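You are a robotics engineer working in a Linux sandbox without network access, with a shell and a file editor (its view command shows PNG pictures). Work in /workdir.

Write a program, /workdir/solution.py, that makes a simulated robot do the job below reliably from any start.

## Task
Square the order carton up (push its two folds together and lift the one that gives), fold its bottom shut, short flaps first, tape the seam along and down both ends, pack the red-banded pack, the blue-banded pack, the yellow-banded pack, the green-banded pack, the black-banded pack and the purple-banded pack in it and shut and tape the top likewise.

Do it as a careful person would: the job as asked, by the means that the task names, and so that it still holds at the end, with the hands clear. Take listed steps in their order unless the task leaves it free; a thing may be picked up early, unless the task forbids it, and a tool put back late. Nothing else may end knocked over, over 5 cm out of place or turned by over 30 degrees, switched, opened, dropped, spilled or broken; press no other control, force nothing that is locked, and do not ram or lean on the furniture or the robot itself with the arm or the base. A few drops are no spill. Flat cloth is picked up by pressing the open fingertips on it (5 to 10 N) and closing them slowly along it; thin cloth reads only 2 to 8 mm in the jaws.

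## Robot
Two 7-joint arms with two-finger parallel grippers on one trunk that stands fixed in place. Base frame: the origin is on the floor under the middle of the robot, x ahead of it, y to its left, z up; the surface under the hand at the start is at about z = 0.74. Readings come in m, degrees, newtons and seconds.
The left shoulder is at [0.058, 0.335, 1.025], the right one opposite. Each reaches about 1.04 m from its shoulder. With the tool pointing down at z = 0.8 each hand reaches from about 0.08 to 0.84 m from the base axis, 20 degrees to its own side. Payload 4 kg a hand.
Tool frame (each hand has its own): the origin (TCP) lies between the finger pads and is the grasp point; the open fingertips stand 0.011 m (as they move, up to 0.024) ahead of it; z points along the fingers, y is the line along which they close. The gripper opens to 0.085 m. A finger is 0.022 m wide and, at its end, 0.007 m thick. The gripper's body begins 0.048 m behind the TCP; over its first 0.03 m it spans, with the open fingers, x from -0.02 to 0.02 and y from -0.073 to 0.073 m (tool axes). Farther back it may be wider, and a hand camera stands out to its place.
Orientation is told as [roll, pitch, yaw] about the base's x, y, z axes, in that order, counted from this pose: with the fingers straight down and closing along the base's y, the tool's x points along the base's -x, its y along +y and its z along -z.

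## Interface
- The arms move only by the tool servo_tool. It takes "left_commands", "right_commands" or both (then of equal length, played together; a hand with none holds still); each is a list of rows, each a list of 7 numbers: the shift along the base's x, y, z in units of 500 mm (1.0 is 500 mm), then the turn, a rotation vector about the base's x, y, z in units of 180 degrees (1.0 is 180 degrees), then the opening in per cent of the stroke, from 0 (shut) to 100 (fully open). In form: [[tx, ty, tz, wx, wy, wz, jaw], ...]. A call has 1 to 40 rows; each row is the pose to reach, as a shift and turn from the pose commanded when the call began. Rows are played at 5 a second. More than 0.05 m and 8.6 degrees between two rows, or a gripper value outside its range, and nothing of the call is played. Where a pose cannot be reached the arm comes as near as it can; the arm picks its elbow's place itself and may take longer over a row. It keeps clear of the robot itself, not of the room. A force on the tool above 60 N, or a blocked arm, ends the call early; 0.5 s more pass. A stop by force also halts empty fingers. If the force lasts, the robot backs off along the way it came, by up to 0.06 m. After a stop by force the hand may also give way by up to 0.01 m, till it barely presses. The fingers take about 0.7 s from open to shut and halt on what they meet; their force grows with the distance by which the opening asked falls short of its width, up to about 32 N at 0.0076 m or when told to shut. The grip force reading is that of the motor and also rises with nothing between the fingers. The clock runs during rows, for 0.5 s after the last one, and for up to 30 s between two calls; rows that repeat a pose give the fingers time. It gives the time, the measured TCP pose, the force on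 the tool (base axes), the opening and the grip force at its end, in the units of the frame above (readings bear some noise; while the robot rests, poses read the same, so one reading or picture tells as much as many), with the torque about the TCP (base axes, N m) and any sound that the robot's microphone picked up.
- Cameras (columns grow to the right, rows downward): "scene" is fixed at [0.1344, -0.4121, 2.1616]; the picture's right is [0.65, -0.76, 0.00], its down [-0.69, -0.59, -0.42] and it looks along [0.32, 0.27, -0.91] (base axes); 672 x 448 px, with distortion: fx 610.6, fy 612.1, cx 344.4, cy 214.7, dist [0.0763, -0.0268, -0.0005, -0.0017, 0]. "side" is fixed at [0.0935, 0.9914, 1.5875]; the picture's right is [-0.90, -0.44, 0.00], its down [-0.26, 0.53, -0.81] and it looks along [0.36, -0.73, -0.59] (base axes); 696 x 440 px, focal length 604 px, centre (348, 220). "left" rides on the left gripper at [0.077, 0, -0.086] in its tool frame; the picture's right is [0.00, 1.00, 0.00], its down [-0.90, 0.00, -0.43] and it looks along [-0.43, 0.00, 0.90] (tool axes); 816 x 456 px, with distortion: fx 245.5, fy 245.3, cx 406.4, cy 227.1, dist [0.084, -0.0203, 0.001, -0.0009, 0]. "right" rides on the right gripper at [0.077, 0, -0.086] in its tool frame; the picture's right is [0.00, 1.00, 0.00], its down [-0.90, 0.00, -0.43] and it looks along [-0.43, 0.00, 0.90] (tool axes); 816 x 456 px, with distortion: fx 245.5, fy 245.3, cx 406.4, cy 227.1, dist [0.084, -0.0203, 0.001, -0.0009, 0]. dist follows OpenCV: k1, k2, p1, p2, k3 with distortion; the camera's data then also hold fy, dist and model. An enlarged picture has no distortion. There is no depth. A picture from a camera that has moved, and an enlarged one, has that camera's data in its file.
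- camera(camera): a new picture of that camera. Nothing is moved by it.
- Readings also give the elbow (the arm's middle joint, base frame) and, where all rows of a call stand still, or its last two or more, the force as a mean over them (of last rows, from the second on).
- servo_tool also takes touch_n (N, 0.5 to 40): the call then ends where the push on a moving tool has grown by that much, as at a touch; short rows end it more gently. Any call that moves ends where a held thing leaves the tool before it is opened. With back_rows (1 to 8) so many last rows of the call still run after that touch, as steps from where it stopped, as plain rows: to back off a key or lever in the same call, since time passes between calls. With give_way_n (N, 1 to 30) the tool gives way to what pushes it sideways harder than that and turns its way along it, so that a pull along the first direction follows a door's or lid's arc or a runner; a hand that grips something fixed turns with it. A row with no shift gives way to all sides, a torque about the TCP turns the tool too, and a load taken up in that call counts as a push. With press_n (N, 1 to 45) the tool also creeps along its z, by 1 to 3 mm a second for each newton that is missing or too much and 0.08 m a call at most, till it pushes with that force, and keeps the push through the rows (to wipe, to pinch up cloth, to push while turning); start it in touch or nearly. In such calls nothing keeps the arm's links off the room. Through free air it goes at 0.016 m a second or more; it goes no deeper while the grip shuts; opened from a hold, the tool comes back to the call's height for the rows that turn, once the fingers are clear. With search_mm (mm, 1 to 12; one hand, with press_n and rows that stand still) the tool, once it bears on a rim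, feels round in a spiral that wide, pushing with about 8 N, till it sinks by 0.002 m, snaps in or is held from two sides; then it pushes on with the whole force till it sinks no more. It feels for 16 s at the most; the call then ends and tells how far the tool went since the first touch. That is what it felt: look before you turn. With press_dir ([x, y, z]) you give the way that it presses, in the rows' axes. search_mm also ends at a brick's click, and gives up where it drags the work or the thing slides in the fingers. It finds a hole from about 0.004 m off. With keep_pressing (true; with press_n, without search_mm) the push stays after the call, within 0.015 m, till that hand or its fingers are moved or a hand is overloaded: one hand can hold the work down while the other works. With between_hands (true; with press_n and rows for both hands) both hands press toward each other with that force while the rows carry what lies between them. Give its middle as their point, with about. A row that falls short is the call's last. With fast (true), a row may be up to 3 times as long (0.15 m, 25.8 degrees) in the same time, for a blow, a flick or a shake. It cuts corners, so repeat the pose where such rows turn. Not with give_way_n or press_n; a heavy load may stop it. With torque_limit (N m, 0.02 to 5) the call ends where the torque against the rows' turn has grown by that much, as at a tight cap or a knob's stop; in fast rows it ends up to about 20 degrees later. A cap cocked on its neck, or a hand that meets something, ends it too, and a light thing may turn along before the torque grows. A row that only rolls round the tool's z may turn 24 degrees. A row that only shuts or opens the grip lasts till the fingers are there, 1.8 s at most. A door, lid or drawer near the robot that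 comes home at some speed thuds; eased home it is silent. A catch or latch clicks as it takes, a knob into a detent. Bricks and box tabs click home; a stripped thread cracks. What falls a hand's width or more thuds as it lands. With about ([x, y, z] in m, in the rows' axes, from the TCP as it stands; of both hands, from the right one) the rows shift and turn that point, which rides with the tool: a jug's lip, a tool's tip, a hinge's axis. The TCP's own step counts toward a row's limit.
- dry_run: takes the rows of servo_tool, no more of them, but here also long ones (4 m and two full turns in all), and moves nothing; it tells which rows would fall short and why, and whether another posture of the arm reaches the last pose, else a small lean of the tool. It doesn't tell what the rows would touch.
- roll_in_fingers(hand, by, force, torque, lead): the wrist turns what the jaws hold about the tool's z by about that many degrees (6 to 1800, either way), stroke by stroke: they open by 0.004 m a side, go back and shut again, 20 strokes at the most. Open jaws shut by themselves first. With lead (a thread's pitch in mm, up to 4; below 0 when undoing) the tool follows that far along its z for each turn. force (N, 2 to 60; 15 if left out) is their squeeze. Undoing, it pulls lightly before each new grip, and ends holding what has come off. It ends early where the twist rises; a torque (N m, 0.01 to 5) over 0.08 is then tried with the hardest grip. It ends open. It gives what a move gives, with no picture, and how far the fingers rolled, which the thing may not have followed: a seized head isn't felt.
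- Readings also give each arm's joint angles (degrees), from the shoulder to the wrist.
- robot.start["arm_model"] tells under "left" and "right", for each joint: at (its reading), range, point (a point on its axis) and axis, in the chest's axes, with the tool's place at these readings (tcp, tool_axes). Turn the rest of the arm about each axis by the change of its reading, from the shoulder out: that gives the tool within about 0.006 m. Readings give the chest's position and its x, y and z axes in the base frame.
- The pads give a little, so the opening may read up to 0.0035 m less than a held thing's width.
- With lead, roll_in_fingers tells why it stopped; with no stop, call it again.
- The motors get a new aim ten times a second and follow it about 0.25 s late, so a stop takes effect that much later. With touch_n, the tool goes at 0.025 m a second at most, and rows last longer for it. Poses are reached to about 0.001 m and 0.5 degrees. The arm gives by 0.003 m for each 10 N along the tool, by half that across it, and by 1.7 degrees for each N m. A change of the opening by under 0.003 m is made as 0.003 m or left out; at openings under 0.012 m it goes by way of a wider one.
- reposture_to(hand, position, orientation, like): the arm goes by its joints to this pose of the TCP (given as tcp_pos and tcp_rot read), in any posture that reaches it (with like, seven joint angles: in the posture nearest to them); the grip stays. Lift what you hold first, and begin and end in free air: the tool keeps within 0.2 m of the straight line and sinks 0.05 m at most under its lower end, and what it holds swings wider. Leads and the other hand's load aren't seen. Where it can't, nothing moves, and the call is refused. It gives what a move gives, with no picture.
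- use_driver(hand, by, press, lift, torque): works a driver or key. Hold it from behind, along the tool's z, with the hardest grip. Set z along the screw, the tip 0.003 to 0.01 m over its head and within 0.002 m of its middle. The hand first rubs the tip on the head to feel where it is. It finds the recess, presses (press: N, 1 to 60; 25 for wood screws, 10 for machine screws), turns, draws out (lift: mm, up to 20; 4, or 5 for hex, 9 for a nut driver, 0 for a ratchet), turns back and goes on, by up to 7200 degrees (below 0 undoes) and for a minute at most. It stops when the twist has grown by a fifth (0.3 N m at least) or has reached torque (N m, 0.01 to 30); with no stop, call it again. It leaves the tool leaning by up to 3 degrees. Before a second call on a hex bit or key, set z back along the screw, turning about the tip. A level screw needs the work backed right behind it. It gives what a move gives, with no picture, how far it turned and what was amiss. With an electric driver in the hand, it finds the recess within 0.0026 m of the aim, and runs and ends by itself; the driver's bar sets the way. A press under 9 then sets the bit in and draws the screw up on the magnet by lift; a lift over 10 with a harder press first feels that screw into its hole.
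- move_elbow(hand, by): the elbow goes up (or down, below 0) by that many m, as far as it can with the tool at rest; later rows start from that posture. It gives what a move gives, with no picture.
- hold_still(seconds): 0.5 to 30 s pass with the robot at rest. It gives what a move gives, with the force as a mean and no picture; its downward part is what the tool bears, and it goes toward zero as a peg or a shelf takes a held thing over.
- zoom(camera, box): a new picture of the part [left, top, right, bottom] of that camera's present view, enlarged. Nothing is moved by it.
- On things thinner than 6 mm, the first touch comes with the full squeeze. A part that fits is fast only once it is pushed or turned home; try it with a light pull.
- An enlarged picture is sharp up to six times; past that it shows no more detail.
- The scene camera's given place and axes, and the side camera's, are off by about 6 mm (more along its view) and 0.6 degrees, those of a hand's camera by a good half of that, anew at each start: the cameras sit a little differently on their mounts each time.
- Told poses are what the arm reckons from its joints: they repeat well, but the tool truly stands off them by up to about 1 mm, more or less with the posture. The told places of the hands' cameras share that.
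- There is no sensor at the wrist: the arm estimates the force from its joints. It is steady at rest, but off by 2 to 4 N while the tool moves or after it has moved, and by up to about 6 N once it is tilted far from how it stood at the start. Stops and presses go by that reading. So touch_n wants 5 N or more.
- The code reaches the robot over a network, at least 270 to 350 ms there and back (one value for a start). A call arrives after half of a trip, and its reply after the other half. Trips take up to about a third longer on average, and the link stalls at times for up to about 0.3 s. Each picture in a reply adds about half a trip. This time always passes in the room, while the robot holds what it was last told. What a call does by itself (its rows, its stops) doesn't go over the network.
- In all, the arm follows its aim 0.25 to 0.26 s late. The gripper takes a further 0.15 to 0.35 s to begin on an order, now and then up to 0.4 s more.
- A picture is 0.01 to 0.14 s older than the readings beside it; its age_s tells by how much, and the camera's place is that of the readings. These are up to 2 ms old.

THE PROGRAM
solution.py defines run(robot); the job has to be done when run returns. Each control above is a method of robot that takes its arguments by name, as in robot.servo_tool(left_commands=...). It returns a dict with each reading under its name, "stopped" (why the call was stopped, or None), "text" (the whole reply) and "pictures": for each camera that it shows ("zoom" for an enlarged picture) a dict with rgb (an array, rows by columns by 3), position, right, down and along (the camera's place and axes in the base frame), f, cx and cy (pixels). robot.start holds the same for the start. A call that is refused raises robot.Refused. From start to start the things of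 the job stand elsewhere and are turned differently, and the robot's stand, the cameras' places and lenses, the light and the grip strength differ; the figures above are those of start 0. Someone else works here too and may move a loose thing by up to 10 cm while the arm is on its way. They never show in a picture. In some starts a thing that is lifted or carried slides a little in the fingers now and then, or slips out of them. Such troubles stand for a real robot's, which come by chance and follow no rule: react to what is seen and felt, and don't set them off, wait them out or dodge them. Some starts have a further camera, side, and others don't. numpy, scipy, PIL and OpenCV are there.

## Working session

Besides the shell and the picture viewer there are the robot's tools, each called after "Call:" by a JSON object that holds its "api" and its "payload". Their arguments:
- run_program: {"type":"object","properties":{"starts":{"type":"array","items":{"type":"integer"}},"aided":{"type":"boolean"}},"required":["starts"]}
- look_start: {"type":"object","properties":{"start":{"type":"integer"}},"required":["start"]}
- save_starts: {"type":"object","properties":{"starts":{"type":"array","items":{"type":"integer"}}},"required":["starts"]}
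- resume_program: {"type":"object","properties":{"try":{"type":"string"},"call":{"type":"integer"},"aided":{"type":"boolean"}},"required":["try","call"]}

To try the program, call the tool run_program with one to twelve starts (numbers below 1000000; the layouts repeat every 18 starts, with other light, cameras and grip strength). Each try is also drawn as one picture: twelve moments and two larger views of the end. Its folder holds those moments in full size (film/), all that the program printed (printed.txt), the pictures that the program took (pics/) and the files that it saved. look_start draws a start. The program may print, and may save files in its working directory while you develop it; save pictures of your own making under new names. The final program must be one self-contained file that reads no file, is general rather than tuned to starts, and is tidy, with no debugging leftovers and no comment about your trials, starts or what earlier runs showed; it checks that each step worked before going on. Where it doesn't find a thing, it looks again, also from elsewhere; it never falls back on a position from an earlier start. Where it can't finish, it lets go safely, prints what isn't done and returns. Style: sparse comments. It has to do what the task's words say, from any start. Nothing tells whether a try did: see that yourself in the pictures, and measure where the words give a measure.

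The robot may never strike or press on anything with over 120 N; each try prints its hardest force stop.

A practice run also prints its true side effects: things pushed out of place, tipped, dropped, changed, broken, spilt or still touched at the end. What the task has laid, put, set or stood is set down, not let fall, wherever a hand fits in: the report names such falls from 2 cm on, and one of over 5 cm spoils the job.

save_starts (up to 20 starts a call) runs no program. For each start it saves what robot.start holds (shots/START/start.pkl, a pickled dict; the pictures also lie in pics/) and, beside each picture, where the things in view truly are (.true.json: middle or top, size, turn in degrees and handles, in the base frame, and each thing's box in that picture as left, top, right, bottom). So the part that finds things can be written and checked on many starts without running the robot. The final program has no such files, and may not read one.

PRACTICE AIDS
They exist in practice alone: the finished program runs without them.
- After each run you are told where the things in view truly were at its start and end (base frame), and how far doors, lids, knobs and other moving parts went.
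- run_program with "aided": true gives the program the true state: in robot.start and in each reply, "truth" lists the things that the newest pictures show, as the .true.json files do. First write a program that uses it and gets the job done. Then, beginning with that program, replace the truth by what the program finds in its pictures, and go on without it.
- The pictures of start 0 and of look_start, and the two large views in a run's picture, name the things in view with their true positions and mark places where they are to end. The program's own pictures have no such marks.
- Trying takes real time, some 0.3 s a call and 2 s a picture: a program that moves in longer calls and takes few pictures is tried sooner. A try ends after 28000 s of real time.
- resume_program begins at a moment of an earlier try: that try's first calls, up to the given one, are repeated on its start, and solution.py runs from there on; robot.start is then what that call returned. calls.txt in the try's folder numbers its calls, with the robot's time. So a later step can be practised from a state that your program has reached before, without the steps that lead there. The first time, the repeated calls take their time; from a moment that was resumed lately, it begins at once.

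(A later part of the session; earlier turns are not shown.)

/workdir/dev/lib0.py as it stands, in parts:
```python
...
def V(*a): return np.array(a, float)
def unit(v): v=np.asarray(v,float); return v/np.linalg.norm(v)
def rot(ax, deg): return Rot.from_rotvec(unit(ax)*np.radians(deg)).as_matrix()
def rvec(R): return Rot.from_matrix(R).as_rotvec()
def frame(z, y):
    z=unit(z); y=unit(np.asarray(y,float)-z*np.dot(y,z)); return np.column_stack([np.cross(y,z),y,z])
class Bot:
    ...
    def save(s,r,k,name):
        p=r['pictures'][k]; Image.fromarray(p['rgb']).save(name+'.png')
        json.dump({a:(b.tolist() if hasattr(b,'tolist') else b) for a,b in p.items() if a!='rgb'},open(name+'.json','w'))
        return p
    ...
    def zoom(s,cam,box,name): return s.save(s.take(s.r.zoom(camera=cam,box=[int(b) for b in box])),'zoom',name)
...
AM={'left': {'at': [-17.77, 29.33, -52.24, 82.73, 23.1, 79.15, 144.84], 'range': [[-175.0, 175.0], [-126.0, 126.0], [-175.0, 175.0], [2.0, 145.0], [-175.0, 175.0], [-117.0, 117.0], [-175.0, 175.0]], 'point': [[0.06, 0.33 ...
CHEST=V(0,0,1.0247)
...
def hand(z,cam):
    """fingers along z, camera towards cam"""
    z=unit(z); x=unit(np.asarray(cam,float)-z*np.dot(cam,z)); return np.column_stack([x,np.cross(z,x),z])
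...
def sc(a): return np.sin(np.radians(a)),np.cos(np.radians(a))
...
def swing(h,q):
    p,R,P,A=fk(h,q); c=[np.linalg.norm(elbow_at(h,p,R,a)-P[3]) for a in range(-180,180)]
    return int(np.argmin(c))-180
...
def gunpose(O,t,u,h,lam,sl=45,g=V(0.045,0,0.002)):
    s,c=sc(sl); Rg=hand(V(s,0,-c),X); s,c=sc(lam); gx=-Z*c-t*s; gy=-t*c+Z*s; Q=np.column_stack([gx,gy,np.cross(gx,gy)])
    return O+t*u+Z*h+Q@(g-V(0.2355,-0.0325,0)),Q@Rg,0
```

```bash
cd /workdir && cat > dev/kin.py <<'E'
class Arm:
    def __init__(s, m, chest=CHEST, axes=np.eye(3)):
        s.q0=V(*m['at']); s.lo,s.hi=np.array(m['range']).T
        s.pt=np.array(m['point'])@axes+chest; s.ax=np.array([unit(a) for a in m['axis']])@axes
        s.tcp=V(*m['tcp'])@axes+chest; s.R=(np.array(m['tool_axes'])@axes).T; s.side=np.sign(s.pt[1,1])
    def fk(s,q):
        K=len(q); R=np.tile(np.eye(3),(K,1,1)); t=np.zeros((K,3)); P=[]; A=[]
        for p,a,d in zip(s.pt,s.ax,np.radians(q-s.q0).T):
            P.append(R@p+t); A.append(R@a); W=np.cross(np.eye(3),a)
            R=R@(np.eye(3)+np.sin(d)[:,None,None]*W+(1-np.cos(d))[:,None,None]*(W@W)); t=P[-1]-R@p
        return R@s.tcp+t,R@s.R,np.stack(P,1),np.stack(A,1)
    def solve(s,q,p,R,elbow=None,n=3):
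        for _ in range(n):
            pt,Rt,P,A=s.fk(q)
            J=[np.cross(A,pt[:,None]-P),0.3*A]; e=[p-pt,0.3*rvec(R@Rt.transpose(0,2,1))]
            if elbow is not None:
                J.append(0.1*np.cross(A,P[:,3:4]-P)*(np.arange(7)<3)[:,None]); e.append(0.1*(elbow-P[:,3]))
            J=np.concatenate(J,2); e=np.concatenate(e,1)
            dq=np.linalg.solve(J@J.transpose(0,2,1)+2e-5*np.eye(7),J@e[...,None])[...,0]
            q=q+np.degrees(dq*np.minimum(1,0.3/(abs(dq).max(1,keepdims=True)+1e-9)))
        return q,np.linalg.norm(e[:,:6],axis=1),P
    def postures(s,p,R,sw=np.arange(-80,101,10)):
        S=s.pt[1]; W=p-0.3095*R[:,2]; d=np.linalg.norm(W-S); u=(W-S)/d
        a=(0.4208**2-0.3143**2+d*d)/(2*d); r=np.sqrt(max(0.4208**2-a*a,1e-6)); up=unit(Z-u*u[2]); si,co=sc(sw[:,None])
        q=s.solve(np.tile(s.q0,(len(sw),1)),p,R,S+a*u+r*(co*up+si*np.cross(up,u)*s.side),40)[0]
        q=np.vstack([q,q*V(1,-1,1,1,1,1,1)+V(180,0,180,0,0,0,0)]); q=np.vstack([q,q*V(1,1,1,1,1,-1,1)+V(0,0,0,0,180,0,180)])
        return (s.solve(q,p,R,n=4)[0]+180)%360-180
    def follow(s,q,path,wall=-0.455):
        M=[];Q=[]
        for p,R,*_ in path:
            q1,e,P=s.solve(q,p,R); lim=np.minimum(q1-s.lo,s.hi-q1); lim[:,3]*=3
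            M.append(np.c_[lim.min(1),1000*(P[:,3,1]-wall)+10,30-abs(q1-q).max(1),50-2e4*e]); q=q1; Q.append(q)
        return np.array(M),np.array(Q)
def dense(W,step=0.03,ang=6):
    out=[W[0][:2]]
    for (p0,R0,*_),(p1,R1,*_) in zip(W,W[1:]):
        rv=rvec(R1@R0.T); k=int(max(np.linalg.norm(p1-p0)/step,np.degrees(np.linalg.norm(rv))/ang))+1
        out+=[(p0+a*(p1-p0),Rot.from_rotvec(a*rv).as_matrix()@R0) for a in np.arange(1,k+1)/k]
    return out
E
cat > dev/an1.py <<'E'
exec(open('dev/lib0.py').read()); exec(open('dev/kin.py').read())
A=Arm(AM['right'])
for psi in (20,35,50,65,80):
  t=rot(Z,psi)@Y
  for z in (0.969,0.885):
   out=[]
   for xy in ((0.56,0.0),(0.56,0.1),(0.62,0.0),(0.62,0.1)):
    O=V(*xy,z); gp=lambda *a: gunpose(O,t,*a,sl=46)
    path=dense([gp(-0.15,-0.055,-3),gp(-0.12,-0.055,-3),gp(-0.12,0,-3),gp(-0.105,0.008,15),gp(0,0.008,15),gp(0.11,0.008,50),gp(0.122,0,50),gp(0.122,-0.06,50),gp(0.122,-0.06,35)],0.02,4)
    q=A.postures(*path[0]); M,Q=A.follow(q,path); m=M.min(0); s=m.min(1); i=s.argmax()
    out.append('%3.0f n%2d sw%3d j6 %3.0f'%(s[i],(s>5).sum(),swing('right',q[i]),abs(Q[:,i,5]).min()))
   print(psi,z,' | '.join(out))
E
time python3 dev/an1.py
```

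```text
20 0.969  23 n18 sw-50 j6  61 | -1115 n 0 sw 10 j6  28 |  22 n15 sw-70 j6  75 | -1391 n 0 sw 20 j6  33
20 0.885  24 n18 sw-80 j6  78 | -750 n 0 sw 10 j6  14 |  23 n18 sw-80 j6  76 | -1030 n 0 sw 20 j6  22
35 0.969  25 n23 sw-70 j6  79 |  25 n19 sw-80 j6  82 |  25 n23 sw-71 j6  72 |  25 n27 sw 50 j6  45
35 0.885  25 n25 sw-70 j6  71 |  25 n21 sw 40 j6  27 |  25 n25 sw-71 j6  65 |  25 n21 sw 50 j6  35
50 0.969  24 n24 sw-60 j6  61 |  25 n32 sw-71 j6  67 |  24 n26 sw-60 j6  51 |  25 n31 sw 80 j6  61
50 0.885  25 n28 sw-61 j6  52 |  25 n32 sw-71 j6  61 |  25 n29 sw-60 j6  43 |  26 n36 sw 80 j6  53
65 0.969  22 n24 sw-50 j6  29 |  23 n31 sw-53 j6  28 |  17 n22 sw 90 j6  40 |   6 n 4 sw 55 j6  29
65 0.885  23 n28 sw-50 j6  22 |  24 n38 sw-53 j6  20 |  21 n31 sw-60 j6  42 |  21 n40 sw-81 j6  61
80 0.969  -4 n 0 sw 48 j6   9 | -332 n 0 sw 82 j6  22 | -1050 n 0 sw107 j6   3 | -1366 n 0 sw114 j6  12
80 0.885 -11 n 0 sw-54 j6  42 |  18 n33 sw-72 j6  64 | -486 n 0 sw-108 j6  88 | -832 n 0 sw120 j6  58
real	0m5.071s
user	0m5.239s
sys	0m0.028s
```

```bash
cd /workdir && cat > dev/an1.py <<'E'
exec(open('dev/lib0.py').read()); exec(open('dev/kin.py').read())
A=Arm(AM['right']); sws=np.arange(-60,81,10); print(' '*28,' '.join('%4d'%s for s in sws))
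for psi in (40,50,60):
  t=rot(Z,psi)@Y
  for z in (0.969,0.885):
   for xy in ((0.55,-0.03),(0.55,0.1),(0.63,-0.03),(0.63,0.1)):
    O=V(*xy,z); gp=lambda *a: gunpose(O,t,*a,sl=46)
    path=dense([gp(-0.15,-0.055,-3),gp(-0.12,-0.055,-3),gp(-0.12,0,-3),gp(-0.105,0.008,15),gp(0,0.008,15),gp(0.11,0.008,50),gp(0.122,0,50),gp(0.122,-0.06,50),gp(0.122,-0.06,35)],0.02,4)
    q=A.postures(*path[0],sws); M,Q=A.follow(q,path,-0.455 if xy[1]>0 else -0.56); s=M.min(0).min(1).reshape(2,2,-1).max(1)
    print('%2d %.3f %-18s'%(psi,z,xy),' '.join('%3d%s'%(max(-9,c.max()),'nf'[c.argmax()]) for c in s.T))
E
python3 dev/an1.py; python3 - <<'E'
from PIL import Image
import glob
ims=[Image.open(glob.glob(f'/workdir/shots/{s}/pics/*side.png')[0]).crop((350,0,696,440)) for s in (0,3,7,14)]
W=Image.new('RGB',(346*4,440))
for k,i in enumerate(ims): W.paste(i,(346*k,0))
W.point(lambda v:int(255*(v/255)**0.6)).save('/workdir/pics/m.png')
E
```

```text
                              -60  -50  -40  -30  -20  -10    0   10   20   30   40   50   60   70   80
40 0.969 (0.55, -0.03)       24f  23f  23f  22f  -9f  -9n  -9n  -9n  -9n  -3f  11f  23f  22f  14f   3f
40 0.969 (0.55, 0.1)         25f  24f  24f  17f   0f  -9f  -9n  -9n  -3f  12f  24f  22f   7f  -3f  -7n
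40 0.969 (0.63, -0.03)       24n  24f  24f  16f  -4f  -9n  -9n  -9n  -9n  -3f   9f  22f  24f  24f  24f
40 0.969 (0.63, 0.1)         25f  25f  25f  13f  -1f  -9f  -9n  -9n  -9n   7f  21f  25f  25f  25f  22f
40 0.885 (0.55, -0.03)       24n  24f  23f  23f  17f  -5f  -9f  -9f  -9f  -4f  16f  22f  14f  -3f  -9f
40 0.885 (0.55, 0.1)         25f  25f  24f  24f  15f   0f  -9f  -9f  -5f  19f  24f  15f  -4f  -9f  -9n
40 0.885 (0.63, -0.03)       25n  24f  24n  24f  18f   3f  -9f  -9f  -9f  -5f  11f  23f  24f  24f  21f
40 0.885 (0.63, 0.1)         25f  25f  25f  24f  13f   0f  -9f  -9f  -9n   9f  25f  25f  25f  15f   9n
50 0.969 (0.55, -0.03)       21f  23f  22n  13n  -9n  -9n  -9n  -9n  -9n  -9n   1f  14f  22f  22f  22f
50 0.969 (0.55, 0.1)         24n  24n  24f  17f  -2f  -9n  -9n  -9n  -9n   0f  13f  24f  24f  18f  14f
50 0.969 (0.63, -0.03)       24f  23f  23n  16n   0n  -9n  -9n  -9n  -9n  -9n   0f  12f  23f  24f  24f
50 0.969 (0.63, 0.1)         24n  24n  24f  16f   0f  -9n  -9n  -9n  -9n  -3f   9f  20f  24f  24f  25f
50 0.885 (0.55, -0.03)       24n  24f  23n  22f  12f  -9f  -9f  -9n  -9n  -9n   2f  18f  20f  16f   6f
50 0.885 (0.55, 0.1)         25n  24f  24f  24f  18f   4f  -9f  -9f  -9f   0f  17f  24f  13f   0f  -5f
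50 0.885 (0.63, -0.03)       24f  24f  23f  23f  21f   8n  -6n  -9n  -9n  -9n   0f  14f  21f  23f  24f
50 0.885 (0.63, 0.1)         25n  25n  25f  25f  17f   6f  -7f  -9f  -9f  -3f  10f  24f  25f  25f  25f
60 0.969 (0.55, -0.03)       17f  22f  17f  -9n  -9n  -9n  -9n  -9n  -9n  -9n  19n   6f  17f  21f  23f
60 0.969 (0.55, 0.1)         24n  24n  24f  19n   0n  -9n  -9n  -9n  -9n  -9n   3f  15f  24f  24f  24f
60 0.969 (0.63, -0.03)       20f  17f  19f  15n   0n  -9n  -9n  -9n  -9n  -9n  -5f   5f  15f  20f  20f
60 0.969 (0.63, 0.1)         18f  18f  18f  18n   9n   0n  -9n  -9n  -9n  -9n   0f   9f  18f  18f  18f
60 0.885 (0.55, -0.03)       21f  23f  18n  17f   9f   2n  -9n  -9n  -9n  -9n  -4f   8f  12f  17f  22f
60 0.885 (0.55, 0.1)         25n  24n  24n  24f  22f  10f  -4f  -9f  -9f  -9n   3f  18f  22f  24f  24f
60 0.885 (0.63, -0.03)       22f  22f  15n  22n  18f  15f  13n  11n   3n  -9n  -5f  -9n   8f  15f  20f
60 0.885 (0.63, 0.1)         22f  22f  22f  22f  22f  15n   3n  -9n  -9n  -9n   0f  12f  22f  22f  22f
```

View /workdir/pics/m.png

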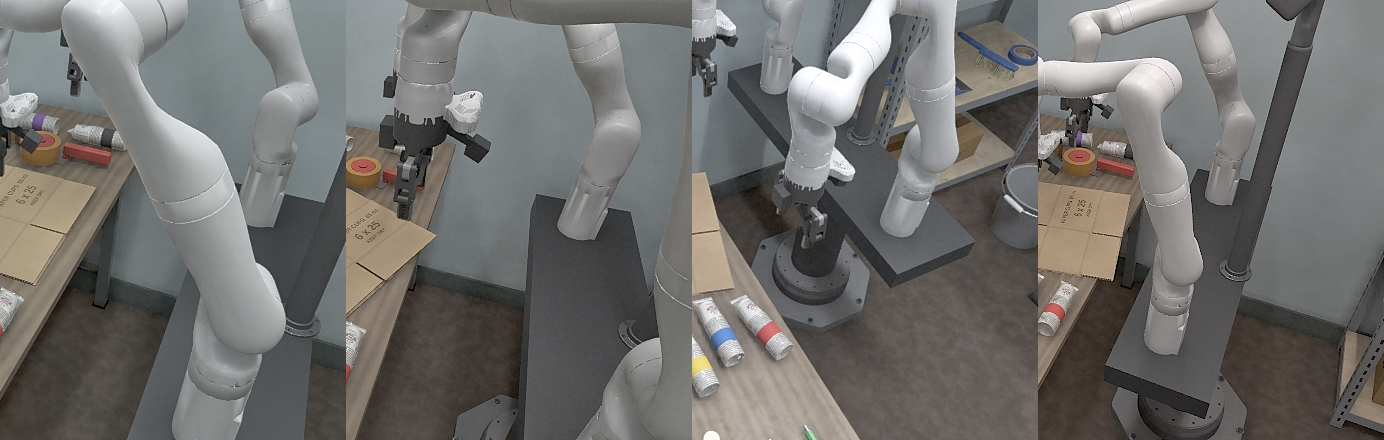

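```bash
cd /workdir && cat > dev/core.py <<'E'
"""Squares a carton, tapes its bottom, packs it and tapes its top."""
import cv2
import numpy as np
from scipy import ndimage
from scipy.optimize import least_squares
from scipy.spatial.transform import Rotation

X, Y, Z = np.eye(3)
DOWN = np.diag([-1.0, 1.0, -1.0])
SIDE = {"left": 1, "right": -1}
TABLE = 0.74

# Arm: upper arm, forearm, wrist to TCP; the mast stands behind the chest.
UPPER, FORE, HAND = 0.4208, 0.3143, 0.3095
MAST = np.array([-0.06, 0.0])
PAD = 0.011


class Trouble(Exception):
    pass


class Slipped(Trouble):
    pass


def V(*values):
    return np.array(values, float)


def norm(v):
    return np.linalg.norm(v, axis=-1)


def unit(v):
    v = np.asarray(v, float)
    return v / norm(v)[..., None]


def sincos(degrees):
    return np.sin(np.radians(degrees)), np.cos(np.radians(degrees))


def rot(axis, degrees):
    return Rotation.from_rotvec(unit(axis) * np.radians(degrees)).as_matrix()


def rotvec(R):
    return Rotation.from_matrix(R).as_rotvec()


def heading(v):
    return np.degrees(np.arctan2(v[1], v[0]))


def wrap(degrees, period=360):
    return (degrees + period / 2) % period - period / 2


def pointing(fingers, camera):
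    """Tool axes with the fingers along one direction and the camera toward another."""
    z = unit(fingers)
    x = unit(camera - z * (camera @ z))
    return np.column_stack([x, np.cross(z, x), z])


def leaning(toward, degrees, camera=None):
    s, c = sincos(degrees)
    return pointing(-toward * s - Z * c, toward if camera is None else camera)


def tip_length(jaw):
    return 0.0245 - 0.05715 * (1 - np.sqrt(1 - ((jaw * 0.000425 - 0.005) / 0.05715) ** 2))


def tips_at(point, R, jaw, x=0.0, y=0.0):
    """Waypoint that puts the place (x, y) of the fingertips' end on a point."""
    return point - R @ V(x, y, tip_length(jaw)), R, jaw


def shifted(waypoint, by):
    return (waypoint[0] + by, *waypoint[1:])


def steps_between(a, b, step, turn):
    angle = np.degrees(norm(rotvec(b[1] @ a[1].T)))
    return max(1, int(np.ceil(max(norm(b[0] - a[0]) / step, angle / turn) - 1e-6)))


def between(a, b, count):
    turn = rotvec(b[1] @ a[1].T)
    return [(a[0] + f * (b[0] - a[0]), Rotation.from_rotvec(f * turn).as_matrix() @ a[1], *b[2:])
            for f in np.arange(1, count + 1) / count]


def filled(path):
    poses = [path[0]]
    for a, b in zip(path, path[1:]):
        poses += between(a, b, steps_between(a, b, 0.025, 5))
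    return poses


def both_ways_round(a, b):
    """The two straight ways from a to b, rolling the hand one way or the other."""
    axis = np.cross(a[1][:, 2], b[1][:, 2]) + 1e-9 * X
    tilt = np.degrees(np.arctan2(norm(axis), a[1][:, 2] @ b[1][:, 2]))
    roll = np.degrees(rotvec((rot(axis, tilt) @ a[1]).T @ b[1])[2])
    return [[(a[0] + f * (b[0] - a[0]), rot(axis, f * tilt) @ a[1] @ rot(Z, f * r), b[2])
             for f in np.arange(1, 9) / 8] for r in (roll, roll - np.copysign(360, roll))]


class Arm:
    """Kinematics of one arm, for many postures at a time."""

    def __init__(self, model, chest, axes):
        self.zero = V(*model["at"])
        self.low, self.high = np.array(model["range"]).T
        self.points = np.array(model["point"]) @ axes + chest
        self.axes = unit(np.array(model["axis"]) @ axes)
        self.tcp = V(*model["tcp"]) @ axes + chest
        self.tool = (np.array(model["tool_axes"]) @ axes).T

    def forward(self, q):
        R, t = np.tile(np.eye(3), (len(q), 1, 1)), np.zeros((len(q), 3))
        points, axes = [], []
        for point, axis, angle in zip(self.points, self.axes, (q - self.zero).T):
            points.append(R @ point + t)
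            axes.append(R @ axis)
            s, c = sincos(angle[:, None, None])
            K = np.cross(np.eye(3), axis)
            R = R @ (np.eye(3) + s * K + (1 - c) * (K @ K))
            t = points[-1] - R @ point
        return R @ self.tcp + t, R @ self.tool, np.stack(points, 1), np.stack(axes, 1)

    def solve(self, q, pose, elbow=None, rounds=3):
        """Least joint motion to a pose, which is also how the arm follows its rows."""
        for _ in range(rounds):
            p, R, points, axes = self.forward(q)
            J = [np.cross(axes, p[:, None] - points), 0.3 * axes]
            e = [pose[0] - p, 0.3 * rotvec(pose[1] @ R.transpose(0, 2, 1))]
            if elbow is not None:
                J.append(0.1 * np.cross(axes, points[:, 3:4] - points) * (np.arange(7) < 3)[:, None])
                e.append(0.1 * (elbow - points[:, 3]))
            J, e = np.concatenate(J, 2), np.concatenate(e, 1)
            dq = np.linalg.solve(J @ J.transpose(0, 2, 1) + 2e-5 * np.eye(7), J @ e[..., None])[..., 0]
            q = q + np.degrees(dq * np.minimum(1, 0.3 / (abs(dq).max(1, keepdims=True) + 1e-9)))
        return q, norm(e[:, :6])

    def postures(self, pose):
        shoulder = self.points[1]
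        line = pose[0] - HAND * pose[1][:, 2] - shoulder
        along = (UPPER ** 2 - FORE ** 2 + line @ line) / (2 * norm(line))
        u = unit(line)
        up = unit(Z - u * u[2])
        s, c = sincos(np.arange(-80, 81, 10)[:, None])
        elbows = shoulder + along * u + np.sqrt(max(UPPER ** 2 - along ** 2, 1e-6)) * (c * up + s * np.cross(up, u))
        q = self.solve(np.tile(self.zero, (len(s), 1)), pose, elbows, 40)[0]
        q = np.vstack([q, q * V(1, -1, 1, 1, 1, 1, 1) + V(180, 0, 180, 0, 0, 0, 0)])
        q = np.vstack([q, q * V(1, 1, 1, 1, 1, -1, 1) + V(0, 0, 0, 0, 180, 0, 180)])
        return wrap(self.solve(q, pose, rounds=4)[0])

    def slack(self, q):
        """Degrees left to the nearest joint's end."""
        return (np.minimum(q - self.low, self.high - q) * V(1, 1, 1, 3, 1, 2, 1)).min(1)

    def balls(self, q, load):
        """Middles and radii of balls that cover the arm, the hand and its load."""
        p, R, points, _ = self.forward(q)
        links = [points[:, i] + f * (points[:, i + 2] - points[:, i]) for i in (1, 3) for f in (0.25, 0.5, 0.75, 1)]
        tool = np.array([(0, 0, -0.23, 0.05), (0.02, 0, -0.16, 0.07), (0.077, 0, -0.086, 0.025),
                         (0, 0, -0.08, 0.07), (0, 0.035, 0, 0.025), (0, -0.035, 0, 0.025), *load])
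        middles = np.concatenate([np.stack(links, 1), p[:, None] + tool[:, :3] @ R.transpose(0, 2, 1)], 1)
        return middles, np.r_[np.full(len(links), 0.05), tool[:, 3]]


class Bot:
    """Moves the hands through waypoints (position, axes, opening) given in the base frame."""

    def __init__(self, robot):
        self.robot = robot
        self.now = start = robot.start
        chest, axes = V(*start["chest position"]), np.array(start["chest axes"])
        self.arm = {h: Arm(start["arm_model"][h], chest, axes) for h in SIDE}
        self.aim = {h: (*self.pose(h), 100.0) for h in SIDE}
        self.load = {h: [] for h in SIDE}
        self.wall = start["right_elbow"][1] - 0.07
        self.things = []
        self.heard = ""

    def pose(self, hand):
        R = Rotation.from_euler("xyz", self.now[hand + "_tcp_rot"], degrees=True).as_matrix()
        return V(*self.now[hand + "_tcp_pos"]), R @ DOWN

    def joints(self, hand):
        return np.array([self.now[hand + "_joint angles"]], float)

    def force(self, hand):
        return V(*self.now[hand + "_ft_force"])

    def width(self, hand):
        return self.now[hand + "_gripper_width"]

    def move(self, speed=0.2, turn=40, hold=0, **paths):
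        """Plays the hands' waypoints together."""
        paths = {h: p if isinstance(p, list) else [p] for h, p in paths.items()}
        last, rows = dict(self.aim), {h: [] for h in SIDE}
        for i in range(max(map(len, paths.values()))):
            goal = {h: paths[h][i] if i < len(paths.get(h, ())) else last[h] for h in SIDE}
            count = max(steps_between(last[h], goal[h], speed / 5, turn / 5) for h in SIDE)
            for h in SIDE:
                rows[h] += between(last[h], goal[h], count)
            last = goal
        rows = {h: r + r[-1:] * hold for h, r in rows.items()}
        hands, stops = list(paths), 0
        self.heard = ""
        while rows["left"]:
            done = self.play({h: rows[h][:40] for h in hands})
            rows = {h: r[done:] for h, r in rows.items()}
            if self.now["stopped"]:
                stops += 1
                self.check_loads()
                if "left the tool" not in self.now["stopped"] or stops > 6:
                    raise Trouble(self.now["stopped"].split(";")[0])
                hands = list(SIDE)
                count = max(steps_between(self.aim[h], rows[h][0], speed / 5, turn / 5) for h in SIDE)
                rows = {h: between(self.aim[h], r[0], count) + r[1:] for h, r in rows.items()}
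        self.check_loads()

    def play(self, rows):
        """One call; returns how many rows were played."""
        commands = {}
        for h, poses in rows.items():
            p0, R0, _ = self.aim[h]
            commands[h + "_commands"] = [np.r_[(p - p0) / 0.5, rotvec(R @ R0.T) / np.pi, jaw].tolist()
                                         for p, R, jaw in poses]
        self.now = self.robot.servo_tool(**commands)
        text, stopped = self.now["text"], self.now["stopped"]
        self.heard += " ".join(line for line in text.splitlines() if line.startswith("heard"))
        done = len(poses)
        if stopped:
            words = stopped.split()
            done = int(words[3].strip(":,")) - 1 if words[:3] == ["stopped", "in", "row"] else done - 1
        for h, poses in rows.items():
            self.aim[h] = poses[min(done, len(poses) - 1)]
        if stopped or "hand out of reach" in text:
            self.aim = {h: (*self.pose(h), self.aim[h][2]) for h in SIDE}
        if not stopped and "hand out of reach" in text:
            raise Trouble("a pose is out of reach")
        return done

    def check_loads(self):
        for h in SIDE:
            if self.load[h] and ("left the tool" in (self.now["stopped"] or "") or self.width(h) < 0.012):
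                self.now = self.robot.hold_still(seconds=1)
                if self.width(h) < 0.012 or self.now[h + "_gripper_force"] < 3:
                    self.load[h] = []
                    raise Slipped("the %s hand lost its load" % h)

    def shift(self, speed=0.2, hold=0, **by):
        self.move(speed, hold=hold, **{h: shifted(self.aim[h], d) for h, d in by.items()})

    def grip(self, hand, jaw):
        self.move(hold=2, **{hand: (*self.aim[hand][:2], jaw)})

    def room(self, hand, q, travelling):
        """Least clearance of the arm in mm; on free ways the things on the table count too."""
        middles, radii = self.arm[hand].balls(q, self.load[hand])
        gaps = [middles[..., 1] - self.wall, norm(middles[..., :2] - MAST) - 0.06]
        if travelling:
            other = "left" if hand == "right" else "right"
            theirs, their_radii = self.arm[other].balls(self.joints(other), self.load[other])
            gaps.append((norm(middles[:, :, None] - theirs[0]) - their_radii).min(2) - 0.01)
            gaps.append(middles[..., 2] - TABLE - 0.06)
            gaps += [thing.distance(middles) for thing in self.things]
        return 1000 * (np.array(gaps) - radii).min(2)

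    def foresee(self, hand, q, path, travelling=False):
        """Worst margin (degrees or mm) along a path for each posture, and the postures at its end."""
        arm, margins, rooms = self.arm[hand], [], []
        for pose in filled(path):
            after, miss = arm.solve(q, pose)
            margins += [arm.slack(after), 40 - abs(after - q).max(1), 50 - 2e4 * miss]
            rooms.append(self.room(hand, after, travelling))
            q = after
        return np.minimum(np.min(margins, 0), self.tightest(rooms, travelling)), q

    @staticmethod
    def tightest(rooms, travelling):
        """A way is not blamed for being as tight as its own ends."""
        rooms = np.array(rooms)
        if travelling:
            rooms[:, 2:] += np.maximum(0, 20 - np.minimum(rooms[0, 2:], rooms[-1, 2:].max(1, keepdims=True)))
        return rooms.min((0, 1))

    def swing_margin(self, hand, goals):
        """Margin of moving by the joints straight to each of these postures."""
        q = self.joints(hand)
        ways = [q + f * (goals - q) for f in np.linspace(0, 1, 25)]
        tcp = np.array([self.arm[hand].forward(w)[0] for w in ways])
        stray = norm(tcp - np.linspace(tcp[0], tcp[-1], len(ways))).max(0)
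        sink = np.minimum(tcp[0, :, 2], tcp[-1, :, 2]) - tcp[..., 2].min(0)
        room = self.tightest([self.room(hand, w, True) for w in ways], True)
        return np.min([room, 1000 * (0.2 - stray), 1000 * (0.05 - sink)], 0)

    def reach(self, hand, path):
        """Goes through free air to the path's first waypoint, in a posture that suits the whole path."""
        path = path if isinstance(path, list) else [path]
        self.move(**{hand: (*self.aim[hand][:2], path[0][2])}) if False else None
        ways = []
        for way in both_ways_round(self.aim[hand], path[0]):
            margin, q = self.foresee(hand, self.joints(hand), [self.aim[hand]] + way, True)
            ways.append((min(margin[0], self.foresee(hand, q, path)[0][0]), way))
            if ways[-1][0] > 12:
                return self.move(**{hand: way})
        goals = self.arm[hand].postures(path[0])
        margins = np.minimum(self.foresee(hand, goals, path)[0], self.swing_margin(hand, goals))
        straight, way = max(ways, key=lambda w: w[0])
        for i in np.argsort(0.01 * norm(goals - self.joints(hand)) - np.minimum(margins, 25))[:3]:
            if margins[i] > max(straight, 0) and self.swing(hand, path[0], goals[i]):
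                return self.move(**{hand: path[0]})
        if straight <= 0:
            raise Trouble("the %s arm finds no clear way" % hand)
        self.move(**{hand: way})

    def swing(self, hand, pose, like):
        angles = Rotation.from_matrix(pose[1] @ DOWN).as_euler("xyz", degrees=True)
        try:
            self.now = self.robot.reposture_to(hand=hand, position=pose[0].tolist(),
                                               orientation=angles.tolist(), like=like.tolist())
        except self.robot.Refused:
            return False
        for h in SIDE if self.now["stopped"] else [hand]:
            self.aim[h] = (*self.pose(h), self.aim[h][2])
        stopped = self.now["stopped"]
        self.check_loads()
        if stopped:
            raise Trouble(stopped.split(";")[0])
        return True
E
sed -i '/if False else None/d' dev/core.py
cat > dev/dbg.py <<'E'


# ---- dev only
import json, sys
from PIL import Image
np.set_printoptions(precision=4, suppress=True, linewidth=200)
E
grep '^AM=' dev/lib0.py >> dev/dbg.py
cat >> dev/dbg.py <<'E'
class Wrap:
    def __init__(s, robot):
        s.r=robot; s.truth={}; s.Refused=robot.Refused; s.n=0
        st=dict(robot.start); s.take(st)
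        if 'left_tcp_pos' not in st: st.update(s.hold_still(seconds=0.5))
        s.resumed=st['t']>0.1
        if 'arm_model' not in st or s.resumed: st['arm_model']=AM
        s.start=st
    def take(s,r):
        for t in r.get('truth',[]) or []: s.truth[t['name']]=t
        return r
    def __getattr__(s,k):
        def f(**a):
            try: r=s.take(getattr(s.r,k)(**a)); s.n+=1
            except s.Refused as e: print('  refused',k,str(e)[:150]); raise
            if 'left_tcp_pos' in r:
                ex=[l[:130] for l in r['text'].split('\n') if not l.startswith(('t:','left_','right_','chest','truth','stops so','hardest','heard: rip')) and 'joints allow' not in l and l.strip()]
                if ex and k!='hold_still': print('  #%d %s'%(s.n,k[:5]),ex)
                if k=='reposture_to': print('  swing',a['hand'],np.round(r[a['hand']+'_joint angles']).astype(int),'off',int(abs(V(*a['like'])-r[a['hand']+'_joint angles']).max()))
            return r
        return f
def setup(robot):
    w=Wrap(robot); b=Bot(w)
    if w.resumed:
        b.wall=-0.516
        b.aim={h:(*b.pose(h),min(100,b.width(h)/0.00085) if b.now[h+'_gripper_force']<8 else 0) for h in SIDE}
    return b
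def show(b,tag,hands=SIDE):
    print(tag,'#%d'%b.robot.n,*[f"| {h[0]} {np.round(b.pose(h)[0]*1000).astype(int)} F{b.force(h)} w{b.width(h)*1000:.0f}" for h in hands])
def savepic(p,name):
    Image.fromarray(p['rgb']).save(name+'.png')
    json.dump({a:(b.tolist() if hasattr(b,'tolist') else b) for a,b in p.items() if a!='rgb'},open(name+'.json','w'))
def pic(b,cam,name): savepic(b.robot.camera(camera=cam)['pictures'][cam],name)
def zoom_at(b,cam,P,half,name):
    c=b.robot.camera(camera=cam)['pictures'][cam]; d=P-c['position']; z=d@c['along']; u=V(c['cx']+c['f']*(d@c['right'])/z,c['cy']+c['f']*(d@c['down'])/z); r=c['f']*half/z
    H,W=c['rgb'].shape[:2]
    savepic(b.robot.zoom(camera=cam,box=[int(v) for v in (max(0,u[0]-r*1.5),max(0,u[1]-r),min(W,u[0]+r*1.5),min(H,u[1]+r))])['pictures']['zoom'],name)
def state(b,tag=''):
    b.robot.camera(camera='scene'); T=b.robot.truth; c=T.get('order carton',{})
    print('  C',tag,'#%d'%b.robot.n,T.get('order carton inside',{}).get('top'),c.get('yaw'),c.get('tilt'),' '.join(''.join(w[0] for w in k.split()[2:])+'=%.0f'%v['now'] for k,v in sorted(T.items()) if 'now' in v and 'carton' in k and abs(v['now'])>0.6 and not k.endswith(('back wall','right wall'))))
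E
cat > mk2 <<'E'
#!/bin/bash
cd /workdir; cat dev/core.py dev/see.py dev/steps.py dev/dbg.py - > solution.py; python3 -m py_compile solution.py
E
chmod +x mk2; touch dev/see.py
cat > dev/steps.py <<'E'


# Carton: half spans to the walls' mid-planes, wall height, flap length, half the board.
HALF_LONG, HALF_WIDE, WALL, FLAP, SKIN = 0.1118, 0.0916, 0.136, 0.092, 0.0018
SHORT_DROP = 0.004


class Carton:
    """The standing carton: t runs along the seam toward the robot's left, n across it."""

    def __init__(self, xy, yaw, top, reach=FLAP):
        self.top = V(xy[0], xy[1], top)
        self.yaw = yaw
        self.t = rot(Z, yaw) @ Y
        self.n = np.cross(self.t, Z)
        self.reach = reach

    def at(self, t=0.0, n=0.0, h=0.0):
        return self.top + t * self.t + n * self.n + h * Z

    def flap(self, out, angle, radius, off=SKIN):
        """A point outside the flap whose wall faces out, folded in by that angle."""
        short = abs(out @ self.t) > 0.5
        s, c = sincos(angle)
        hinge = self.top + (out * HALF_LONG - SHORT_DROP * Z if short else out * HALF_WIDE)
        return hinge + radius * (Z * c - out * s) + off * (out * c + Z * s)

    def distance(self, points):
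        d = points - self.top
        beyond = np.stack([abs(d @ self.t) - HALF_LONG, abs(d @ self.n) - HALF_WIDE, d[..., 2] - self.reach], -1)
        return norm(np.maximum(beyond, 0)) + np.minimum(beyond.max(-1), 0)


def slide_by_flap(bot, c, goal):
    """Pinches the left short flap and slides the open carton to the goal."""
    def pinch(k, jaw, up=0.0):
        return k.flap(k.t, 0, FLAP - 0.012 + up, 0), leaning(-k.n, 15, k.n), jaw

    way = [Carton(c.top + f * (goal.top - c.top), c.yaw + f * (goal.yaw - c.yaw), c.top[2]) for f in np.linspace(0, 1, 7)]
    bot.reach("left", [pinch(c, 60, 0.06)] + [pinch(k, 0) for k in way] + [pinch(goal, 60, 0.06)])
    bot.move(0.1, left=pinch(c, 60))
    bot.grip("left", 0)
    show(bot, 'pinch')
    bot.move(0.08, 25, left=[pinch(k, 0) for k in way])
    bot.grip("left", 60)
    bot.move(0.1, left=pinch(goal, 60, 0.06))


def fold_flaps(bot, c):
    t, n = c.t, c.n

    def push(out, angle, off=SKIN, radius=0.068):
        edge = -PAD * np.clip((55 - angle) / 10, -1, 1)
        radius -= 0.022 * np.clip((angle - 45) / 20, 0, 1)
        return tips_at(c.flap(out, angle, radius, off), leaning(out, 35), 80, edge)

    def hook(out, toward, lean, angle, off=SKIN, radius=0.07, along=0.0):
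        R = leaning(toward, lean, out)
        low = -0.007 * np.sign(R[2, 1])
        return tips_at(c.flap(out, angle, radius, off) - along * toward, R, 0, -PAD, low * min(1, angle / 45))

    angles = (0, 15, 30, 45, 60, 75, 90, 103)
    left = [shifted(push(t, 0, 0.03), 0.06 * Z), push(t, 0, 0.02)] + [push(t, a) for a in angles]
    right = [hook(-t, -n, 30, 0, 0.02, r, 0.035) for r in (0.13, 0.07)] + [hook(-t, -n, 30, a, along=0.035) for a in angles]

    def straddle(h):
        return tips_at(c.at(0, 0.025, h - SHORT_DROP + SKIN), pointing(-Z, n), 90)

    near = [push(-n, 0, 0.04)] + [push(-n, a) for a in (0, 15, 30, 45, 60, 75, 93)]
    far = [hook(n, t, 35, 0, 0.02, r) for r in (0.125, 0.075)] + [hook(n, t, 35, a, radius=0.075) for a in (0, 15, 30, 45, 60, 75, 92)]
    bot.reach("left", left + [straddle(0.09), straddle(0), straddle(0.13)] + far)
    bot.reach("right", right)
    bot.move(0.08, left=left, right=right)
    show(bot, 'short'); state(bot)
    bot.move(0.12, left=left[-2:3:-1], right=right[-2:3:-1] + [shifted(right[4], 0.08 * Z), shifted(right[4], 0.08 * Z - 0.2 * n)])
    state(bot)
    bot.move(0.1, left=[shifted(left[4], 0.03 * Z), straddle(0.08), straddle(-0.003)])
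    show(bot, 'straddle'); state(bot)
    bot.reach("right", near)
    bot.move(0.08, right=near)
    show(bot, 'near'); state(bot)
    bot.move(left=[straddle(0.13)] + far[:2])
    bot.move(0.08, left=far[2:])
    show(bot, 'far'); state(bot)
    bot.move(0.1, left=far[-2:3:-1] + [shifted(far[4], 0.05 * Z)], right=near[-2:2:-1] + [shifted(near[3], 0.05 * Z - 0.1 * n)])
    state(bot)
E
./mk2 <<'E'
def run(robot):
    b=setup(robot)
    c=Carton((0.5655,-0.054),0,0.967); b.things=[c]
    g=Carton((0.59,0.0),50,0.967)
    slide_by_flap(b,c,g); b.things=[g]; state(b)
    fold_flaps(b,g)
E
```

```text
(no output)
```

Call:
{"api": "resume_program", "payload": {"try": "015_start0", "call": 85, "aided": true}}

```text
start 0: the program crashed; ended at 125 s after 7 calls; force stops 0; side effects: none; picture: runs/027_start0/film.png
truly, at the start (base frame, m): order carton middle [0.595, 0.02, 0.742], turned -90.0 degrees; red-banded pack middle [0.457, 0.276, 0.765], turned 0.0 degrees; order carton inside top [0.533, 0.02, 0.833], turned -90.0 degrees; blue-banded pack middle [0.542, 0.276, 0.765], turned 0.0 degrees; yellow-banded pack middle [0.627, 0.276, 0.765], turned 0.0 degrees; green-banded pack middle [0.712, 0.276, 0.765], turned 0.0 degrees; black-banded pack middle [0.515, -0.51, 0.765], turned 90.0 degrees; purple-banded pack middle [0.725, -0.51, 0.765], turned 90.0 degrees; order carton back bottom flap middle [0.481, -0.16, 0.752], turned to 0.0 degrees (shut 90.0, open 0.0); order carton back wall middle [0.595, -0.16, 0.752], turned to 178.0 degrees (shut 90.0, open 0.0); red tape gun middle [0.594, -0.374, 0.769], turned 0.0 degrees; order carton left bottom flap middle [0.485, 0.04, 0.749], turned to 0.0 degrees (shut 90.0, open 0.0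); order carton left wall middle [0.595, 0.04, 0.749], turned to 2.0 degrees (shut 90.0, open 0.0); order carton front bottom flap middle [0.481, 0.02, 0.742], turned to 0.0 degrees (shut 90.0, open 0.0); order carton back top flap middle [0.709, -0.16, 0.752], turned to 0.0 degrees (shut 90.0, open 0.0); order carton left top flap middle [0.705, 0.04, 0.749], turned to 0.0 degrees (shut 90.0, open 0.0)
truly, at the end (base frame, m): order carton middle [0.532, -0.07, 0.899], turned -39.0 degrees; red-banded pack middle [0.457, 0.276, 0.765], turned 0.0 degrees; order carton inside top [0.59, 0.001, 0.961], turned -39.0 degrees; blue-banded pack middle [0.542, 0.276, 0.765], turned 0.0 degrees; yellow-banded pack middle [0.627, 0.276, 0.765], turned 0.0 degrees; green-banded pack middle [0.712, 0.276, 0.765], turned 0.0 degrees; black-banded pack middle [0.515, -0.51, 0.765], turned 90.0 degrees; purple-banded pack middle [0.725, -0.51, 0.765], turned 90.0 degrees; order carton left bottom flap middle [0.504, 0.071, 1.009], turned to -0.1 degrees (shut 90.0, open 0.0); order carton back bottom flap middle [0.649, 0.071, 1.013], turned to 0.0 degrees (shut 90.0, open 0.0); order carton front bottom flap middle [0.532, -0.07, 1.013], turned to 0.1 degrees (shut 90.0, open 0.0); order carton right bottom flap middle [0.677, -0.07, 1.009], turned to -0.0 degrees (shut 90.0, open 0.0); order carton left wall middle [0.504, 0.071, 0.899], turned to 89.2 degrees (shut 90.0, open 0.0); order carton back wall middle [0.649, 0.071, 0.899], turned to 90.8 degrees (shut 90.0, open 0.0); order carton right wall middle [0.678, -0.07, 0.899], turned to 89.2 degrees (shut 90.0, open 0.0); order carton left top flap middle [0.504, 0.071, 0.789], turned to 0.0 degrees (shut 90.0, open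 0.0)
truly, parts that move: order carton back bottom flap turns from 90 (shut) to 0 (open) degrees: 0 at the start, 0 to 0 on the way, 0 at the end; order carton back wall turns from 90 (shut) to 0 (open) degrees: 178 at the start, 90.6 to 178 on the way, 90.8 at the end; order carton left bottom flap turns from 90 (shut) to 0 (open) degrees: 0 at the start, -0.2 to 0 on the way, -0.1 at the end; order carton left wall turns from 90 (shut) to 0 (open) degrees: 2 at the start, 2 to 89.4 on the way, 89.2 at the end; order carton front bottom flap turns from 90 (shut) to 0 (open) degrees: 0 at the start, 0 to 0.1 on the way, 0.1 at the end; order carton back top flap turns from 90 (shut) to 0 (open) degrees: 0 at the start, 0 to 0 on the way, 0 at the end; order carton left top flap turns from 90 (shut) to 0 (open) degrees: 0 at the start, 0 to 0 on the way, 0 at the end; order carton right bottom flap turns from 90 (shut) to 0 (open) degrees: -0 at the start, -0 to -0 on the way, -0 at the end
pinch #3 | l [ 565   58 1042] F[ 1.8 -1.1 -0.7] w4 | r [ 601 -214 1119] F[0.  1.3 0.9] w60
  C  #7 [0.59, 0.001, 0.961] -39.0 90 lw=89
Traceback (most recent call last):
  File "solution.py", line 476, in run
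    fold_flaps(b,g)
    ~~~~~~~~~~^^^^^
  File "solution.py", line 408, in fold_flaps
    bot.reach("left", left + [straddle(0.09), straddle(0), straddle(0.13)] + far)
    ~~~~~~~~~^^^^^^^^^^^^^^^^^^^^^^^^^^^^^^^^^^^^^^^^^^^^^^^^^^^^^^^^^^^^^^^^^^^^
  File "solution.py", line 321, in reach
    raise Trouble("the %s arm finds no clear way" % hand)
<run_path>.Trouble: the left arm finds no clear way
```

```bash
cd /workdir && cat > dev/fake.py <<'E'
# offline kinematic robot
for f in ('core','see','steps','dbg'): exec(compile(open(f'/workdir/dev/{f}.py').read(),f'/workdir/dev/{f}.py','exec'))
def show(*a,**k): pass
state=pic=zoom_at=show
import traceback
class Fake:
    class Refused(Exception): pass
    def __init__(s,q=None,verbose=False):
        s.arm={h:Arm(AM[h],V(0,0,1.0247),np.eye(3)) for h in SIDE}; s.q={h:np.array([(q or {}).get(h,AM[h]['at'])],float) for h in SIDE}
        s.cmd={h:tuple(x[0] for x in s.arm[h].forward(s.q[h])[:2]) for h in SIDE}; s.jaw={h:100 for h in SIDE}; s.t=0; s.swings=[]; s.verbose=verbose
        s.worst={}; s.start=s.read(); s.start['arm_model']=AM; s.bot=None; s.n=0; s.start['right_elbow']=[0.25,-0.446,1.38]
    def read(s,text=''):
        r={'t':s.t,'stopped':None,'text':text,'chest position':[0,0,1.0247],'chest axes':np.eye(3).tolist()}
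        for h in SIDE:
            p,R=s.cmd[h]; r.update({h+'_tcp_pos':p.tolist(),h+'_tcp_rot':Rotation.from_matrix(R@DOWN).as_euler('xyz',degrees=True).tolist(),h+'_joint angles':s.q[h][0].tolist(),h+'_ft_force':[0,0,0],h+'_torque':[0,0,0],h+'_gripper_width':max(0.022,s.jaw[h]*0.00085),h+'_gripper_force':20})
        return r
    def where(s):
        f=[x for x in traceback.extract_stack() if 'steps.py' in x.filename]; return '%s:%d'%(f[-1].name,f[-1].lineno) if f else '?'
    def note(s,k,v):
        if v<s.worst.get(k,(1e9,))[0]: s.worst[k]=(round(float(v)),s.where())
    def check(s):
        B={h:s.arm[h].balls(s.q[h],s.bot.load[h] if s.bot else []) for h in SIDE}
        D=norm(B['left'][0][0][:,None]-B['right'][0][0])-B['left'][1][:,None]-B['right'][1]
        s.note('arms',1000*min(D[:9].min(),D[:,:9].min())); s.note('hands',1000*D.min()); s.note('y',1000*(B['right'][0][0][:,1]-B['right'][1]).min())
        for h in SIDE:
            s.note('lim',s.arm[h].slack(s.q[h])[0]); s.note('mast',1000*(norm(B[h][0][0][:,:2]-MAST)-0.04-B[h][1]).min())
    def servo_tool(s,**a):
        s.n+=1; c0=dict(s.cmd); H=[h for h in SIDE if h+'_commands' in a]
        for i in range(len(a[H[0]+'_commands'])):
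            for h in H:
                r=V(*a[h+'_commands'][i]); pose=(c0[h][0]+0.5*r[:3],Rotation.from_rotvec(np.pi*r[3:6]).as_matrix()@c0[h][1])
                assert norm(pose[0]-s.cmd[h][0])<0.0501 and np.degrees(norm(rotvec(pose[1]@s.cmd[h][1].T)))<8.6
                s.q[h],e=s.arm[h].solve(s.q[h],pose,rounds=4); s.cmd[h]=pose; s.jaw[h]=r[6]
                if e[0]>0.003 or s.arm[h].slack(s.q[h])[0]<0: raise Trouble('FAKE %s limit at %s q=%s miss %.3f p=%s'%(h,s.where(),s.q[h][0].round(),e[0],pose[0]))
            s.t+=0.2; s.check()
        s.t+=0.9
        return s.read()
    def reposture_to(s,hand,position,orientation,like):
        s.n+=1; q0=s.q[hand]; s.cmd[hand]=(V(*position),Rotation.from_euler('xyz',orientation,degrees=True).as_matrix()@DOWN)
        for f in np.linspace(0,1,10): s.q[hand]=q0+f*(np.array([like])-q0); s.check()
        s.swings.append(hand[0]+':'+s.where()); s.t+=7
        return s.read()
    def hold_still(s,seconds): return s.read()
def why(b,hand,path):
    A=b.arm[hand]; q=A.postures(path[0]); sm=b.swing_margin(hand,q); out=[]
    for k in range(1,len(path)+1): m=b.foresee(hand,q,path[:k])[0]; out.append('%d/%d'%(m.max(),np.minimum(m,sm).max()))
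    return ' '.join(out)
_reach=Bot.reach
def reach(b,hand,path,*a,**k):
    try: return _reach(b,hand,path,*a,**k)
    except Trouble as e:
        if 'no clear way' in str(e): raise Trouble('%s at %s: %s'%(e,b.robot.where(),why(b,hand,path if isinstance(path,list) else [path])))
        raise
Bot.reach=reach
def fake(q=None):
    f=Fake(q); f.bot=Bot(f); return f.bot
E
cat > dev/t1.py <<'E'
exec(open('dev/fake.py').read())
for psi in (45,):
 for xy in ((0.55,-0.03),(0.55,0.1),(0.59,0.0),(0.63,0.02),(0.63,0.1)):
  for top in (0.967,0.881):
    b=fake(); g=Carton(xy,psi,top); b.things=[g]
    try:
        b.shift(left=V(-0.1,0.1,0.08),right=V(-0.1,0,0.08)); fold_flaps(b,g); print(xy,top,b.robot.worst,b.robot.swings)
    except Trouble as e: print(xy,top,e)
E
time python3 dev/t1.py
```

```text
(0.55, -0.03) 0.967 {'arms': (58, 'fold_flaps:80'), 'hands': (-23, 'fold_flaps:80'), 'y': (-495, '?'), 'lim': (6, 'fold_flaps:71'), 'mast': (235, 'fold_flaps:85')} ['l:fold_flaps:71']
(0.55, -0.03) 0.881 {'arms': (58, 'fold_flaps:80'), 'hands': (-23, 'fold_flaps:80'), 'y': (-495, '?'), 'lim': (6, 'fold_flaps:71'), 'mast': (69, 'fold_flaps:73')} ['l:fold_flaps:71']
(0.55, 0.1) 0.967 {'arms': (58, 'fold_flaps:80'), 'hands': (-23, 'fold_flaps:80'), 'y': (-495, '?'), 'lim': (6, 'fold_flaps:71'), 'mast': (50, 'fold_flaps:80')} ['l:fold_flaps:71', 'r:fold_flaps:79']
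(0.55, 0.1) 0.881 {'arms': (17, 'fold_flaps:80'), 'hands': (-23, 'fold_flaps:80'), 'y': (-495, '?'), 'lim': (6, 'fold_flaps:71'), 'mast': (97, 'fold_flaps:71')} ['l:fold_flaps:71']
(0.59, 0.0) 0.967 the left arm finds no clear way at fold_flaps:71: 39/37 37/37 37/37 37/37 37/37 37/37 37/37 37/37 37/37 37/37 19/19 19/19 -174/-174 -216/-216 -237/-237 -243/-243 -248/-248 -255/-255 -261/-262 -270/-270 -277/-277 -284/-285
(0.59, 0.0) 0.881 {'arms': (58, 'fold_flaps:80'), 'hands': (-23, 'fold_flaps:80'), 'y': (-495, '?'), 'lim': (6, 'fold_flaps:71'), 'mast': (122, 'fold_flaps:71')} ['l:fold_flaps:71']
(0.63, 0.02) 0.967 the left arm finds no clear way at fold_flaps:71: 39/37 37/37 37/37 37/37 37/37 37/37 37/37 37/37 37/37 37/37 -145/-145 -145/-145 -557/-557 -557/-557 -557/-557 -557/-557 -557/-557 -557/-557 -557/-557 -557/-557 -557/-557 -557/-557
(0.63, 0.02) 0.881 {'arms': (58, 'fold_flaps:80'), 'hands': (-23, 'fold_flaps:80'), 'y': (-495, '?'), 'lim': (6, 'fold_flaps:71'), 'mast': (267, 'fold_flaps:77')} ['l:fold_flaps:71']
(0.63, 0.1) 0.967 the left arm finds no clear way at fold_flaps:71: 39/37 37/37 37/37 37/37 37/37 37/37 37/37 37/37 37/37 37/37 23/23 23/23 -22/-25 -23/-25 -23/-25 -23/-25 -23/-25 -23/-25 -23/-25 -24/-25 -24/-25 -24/-25
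(0.63, 0.1) 0.881 {'arms': (58, 'fold_flaps:80'), 'hands': (-23, 'fold_flaps:80'), 'y': (-495, '?'), 'lim': (6, 'fold_flaps:71'), 'mast': (254, 'fold_flaps:80')} ['l:fold_flaps:71']
real	0m14.912s
user	0m15.045s
sys	0m0.056s
```

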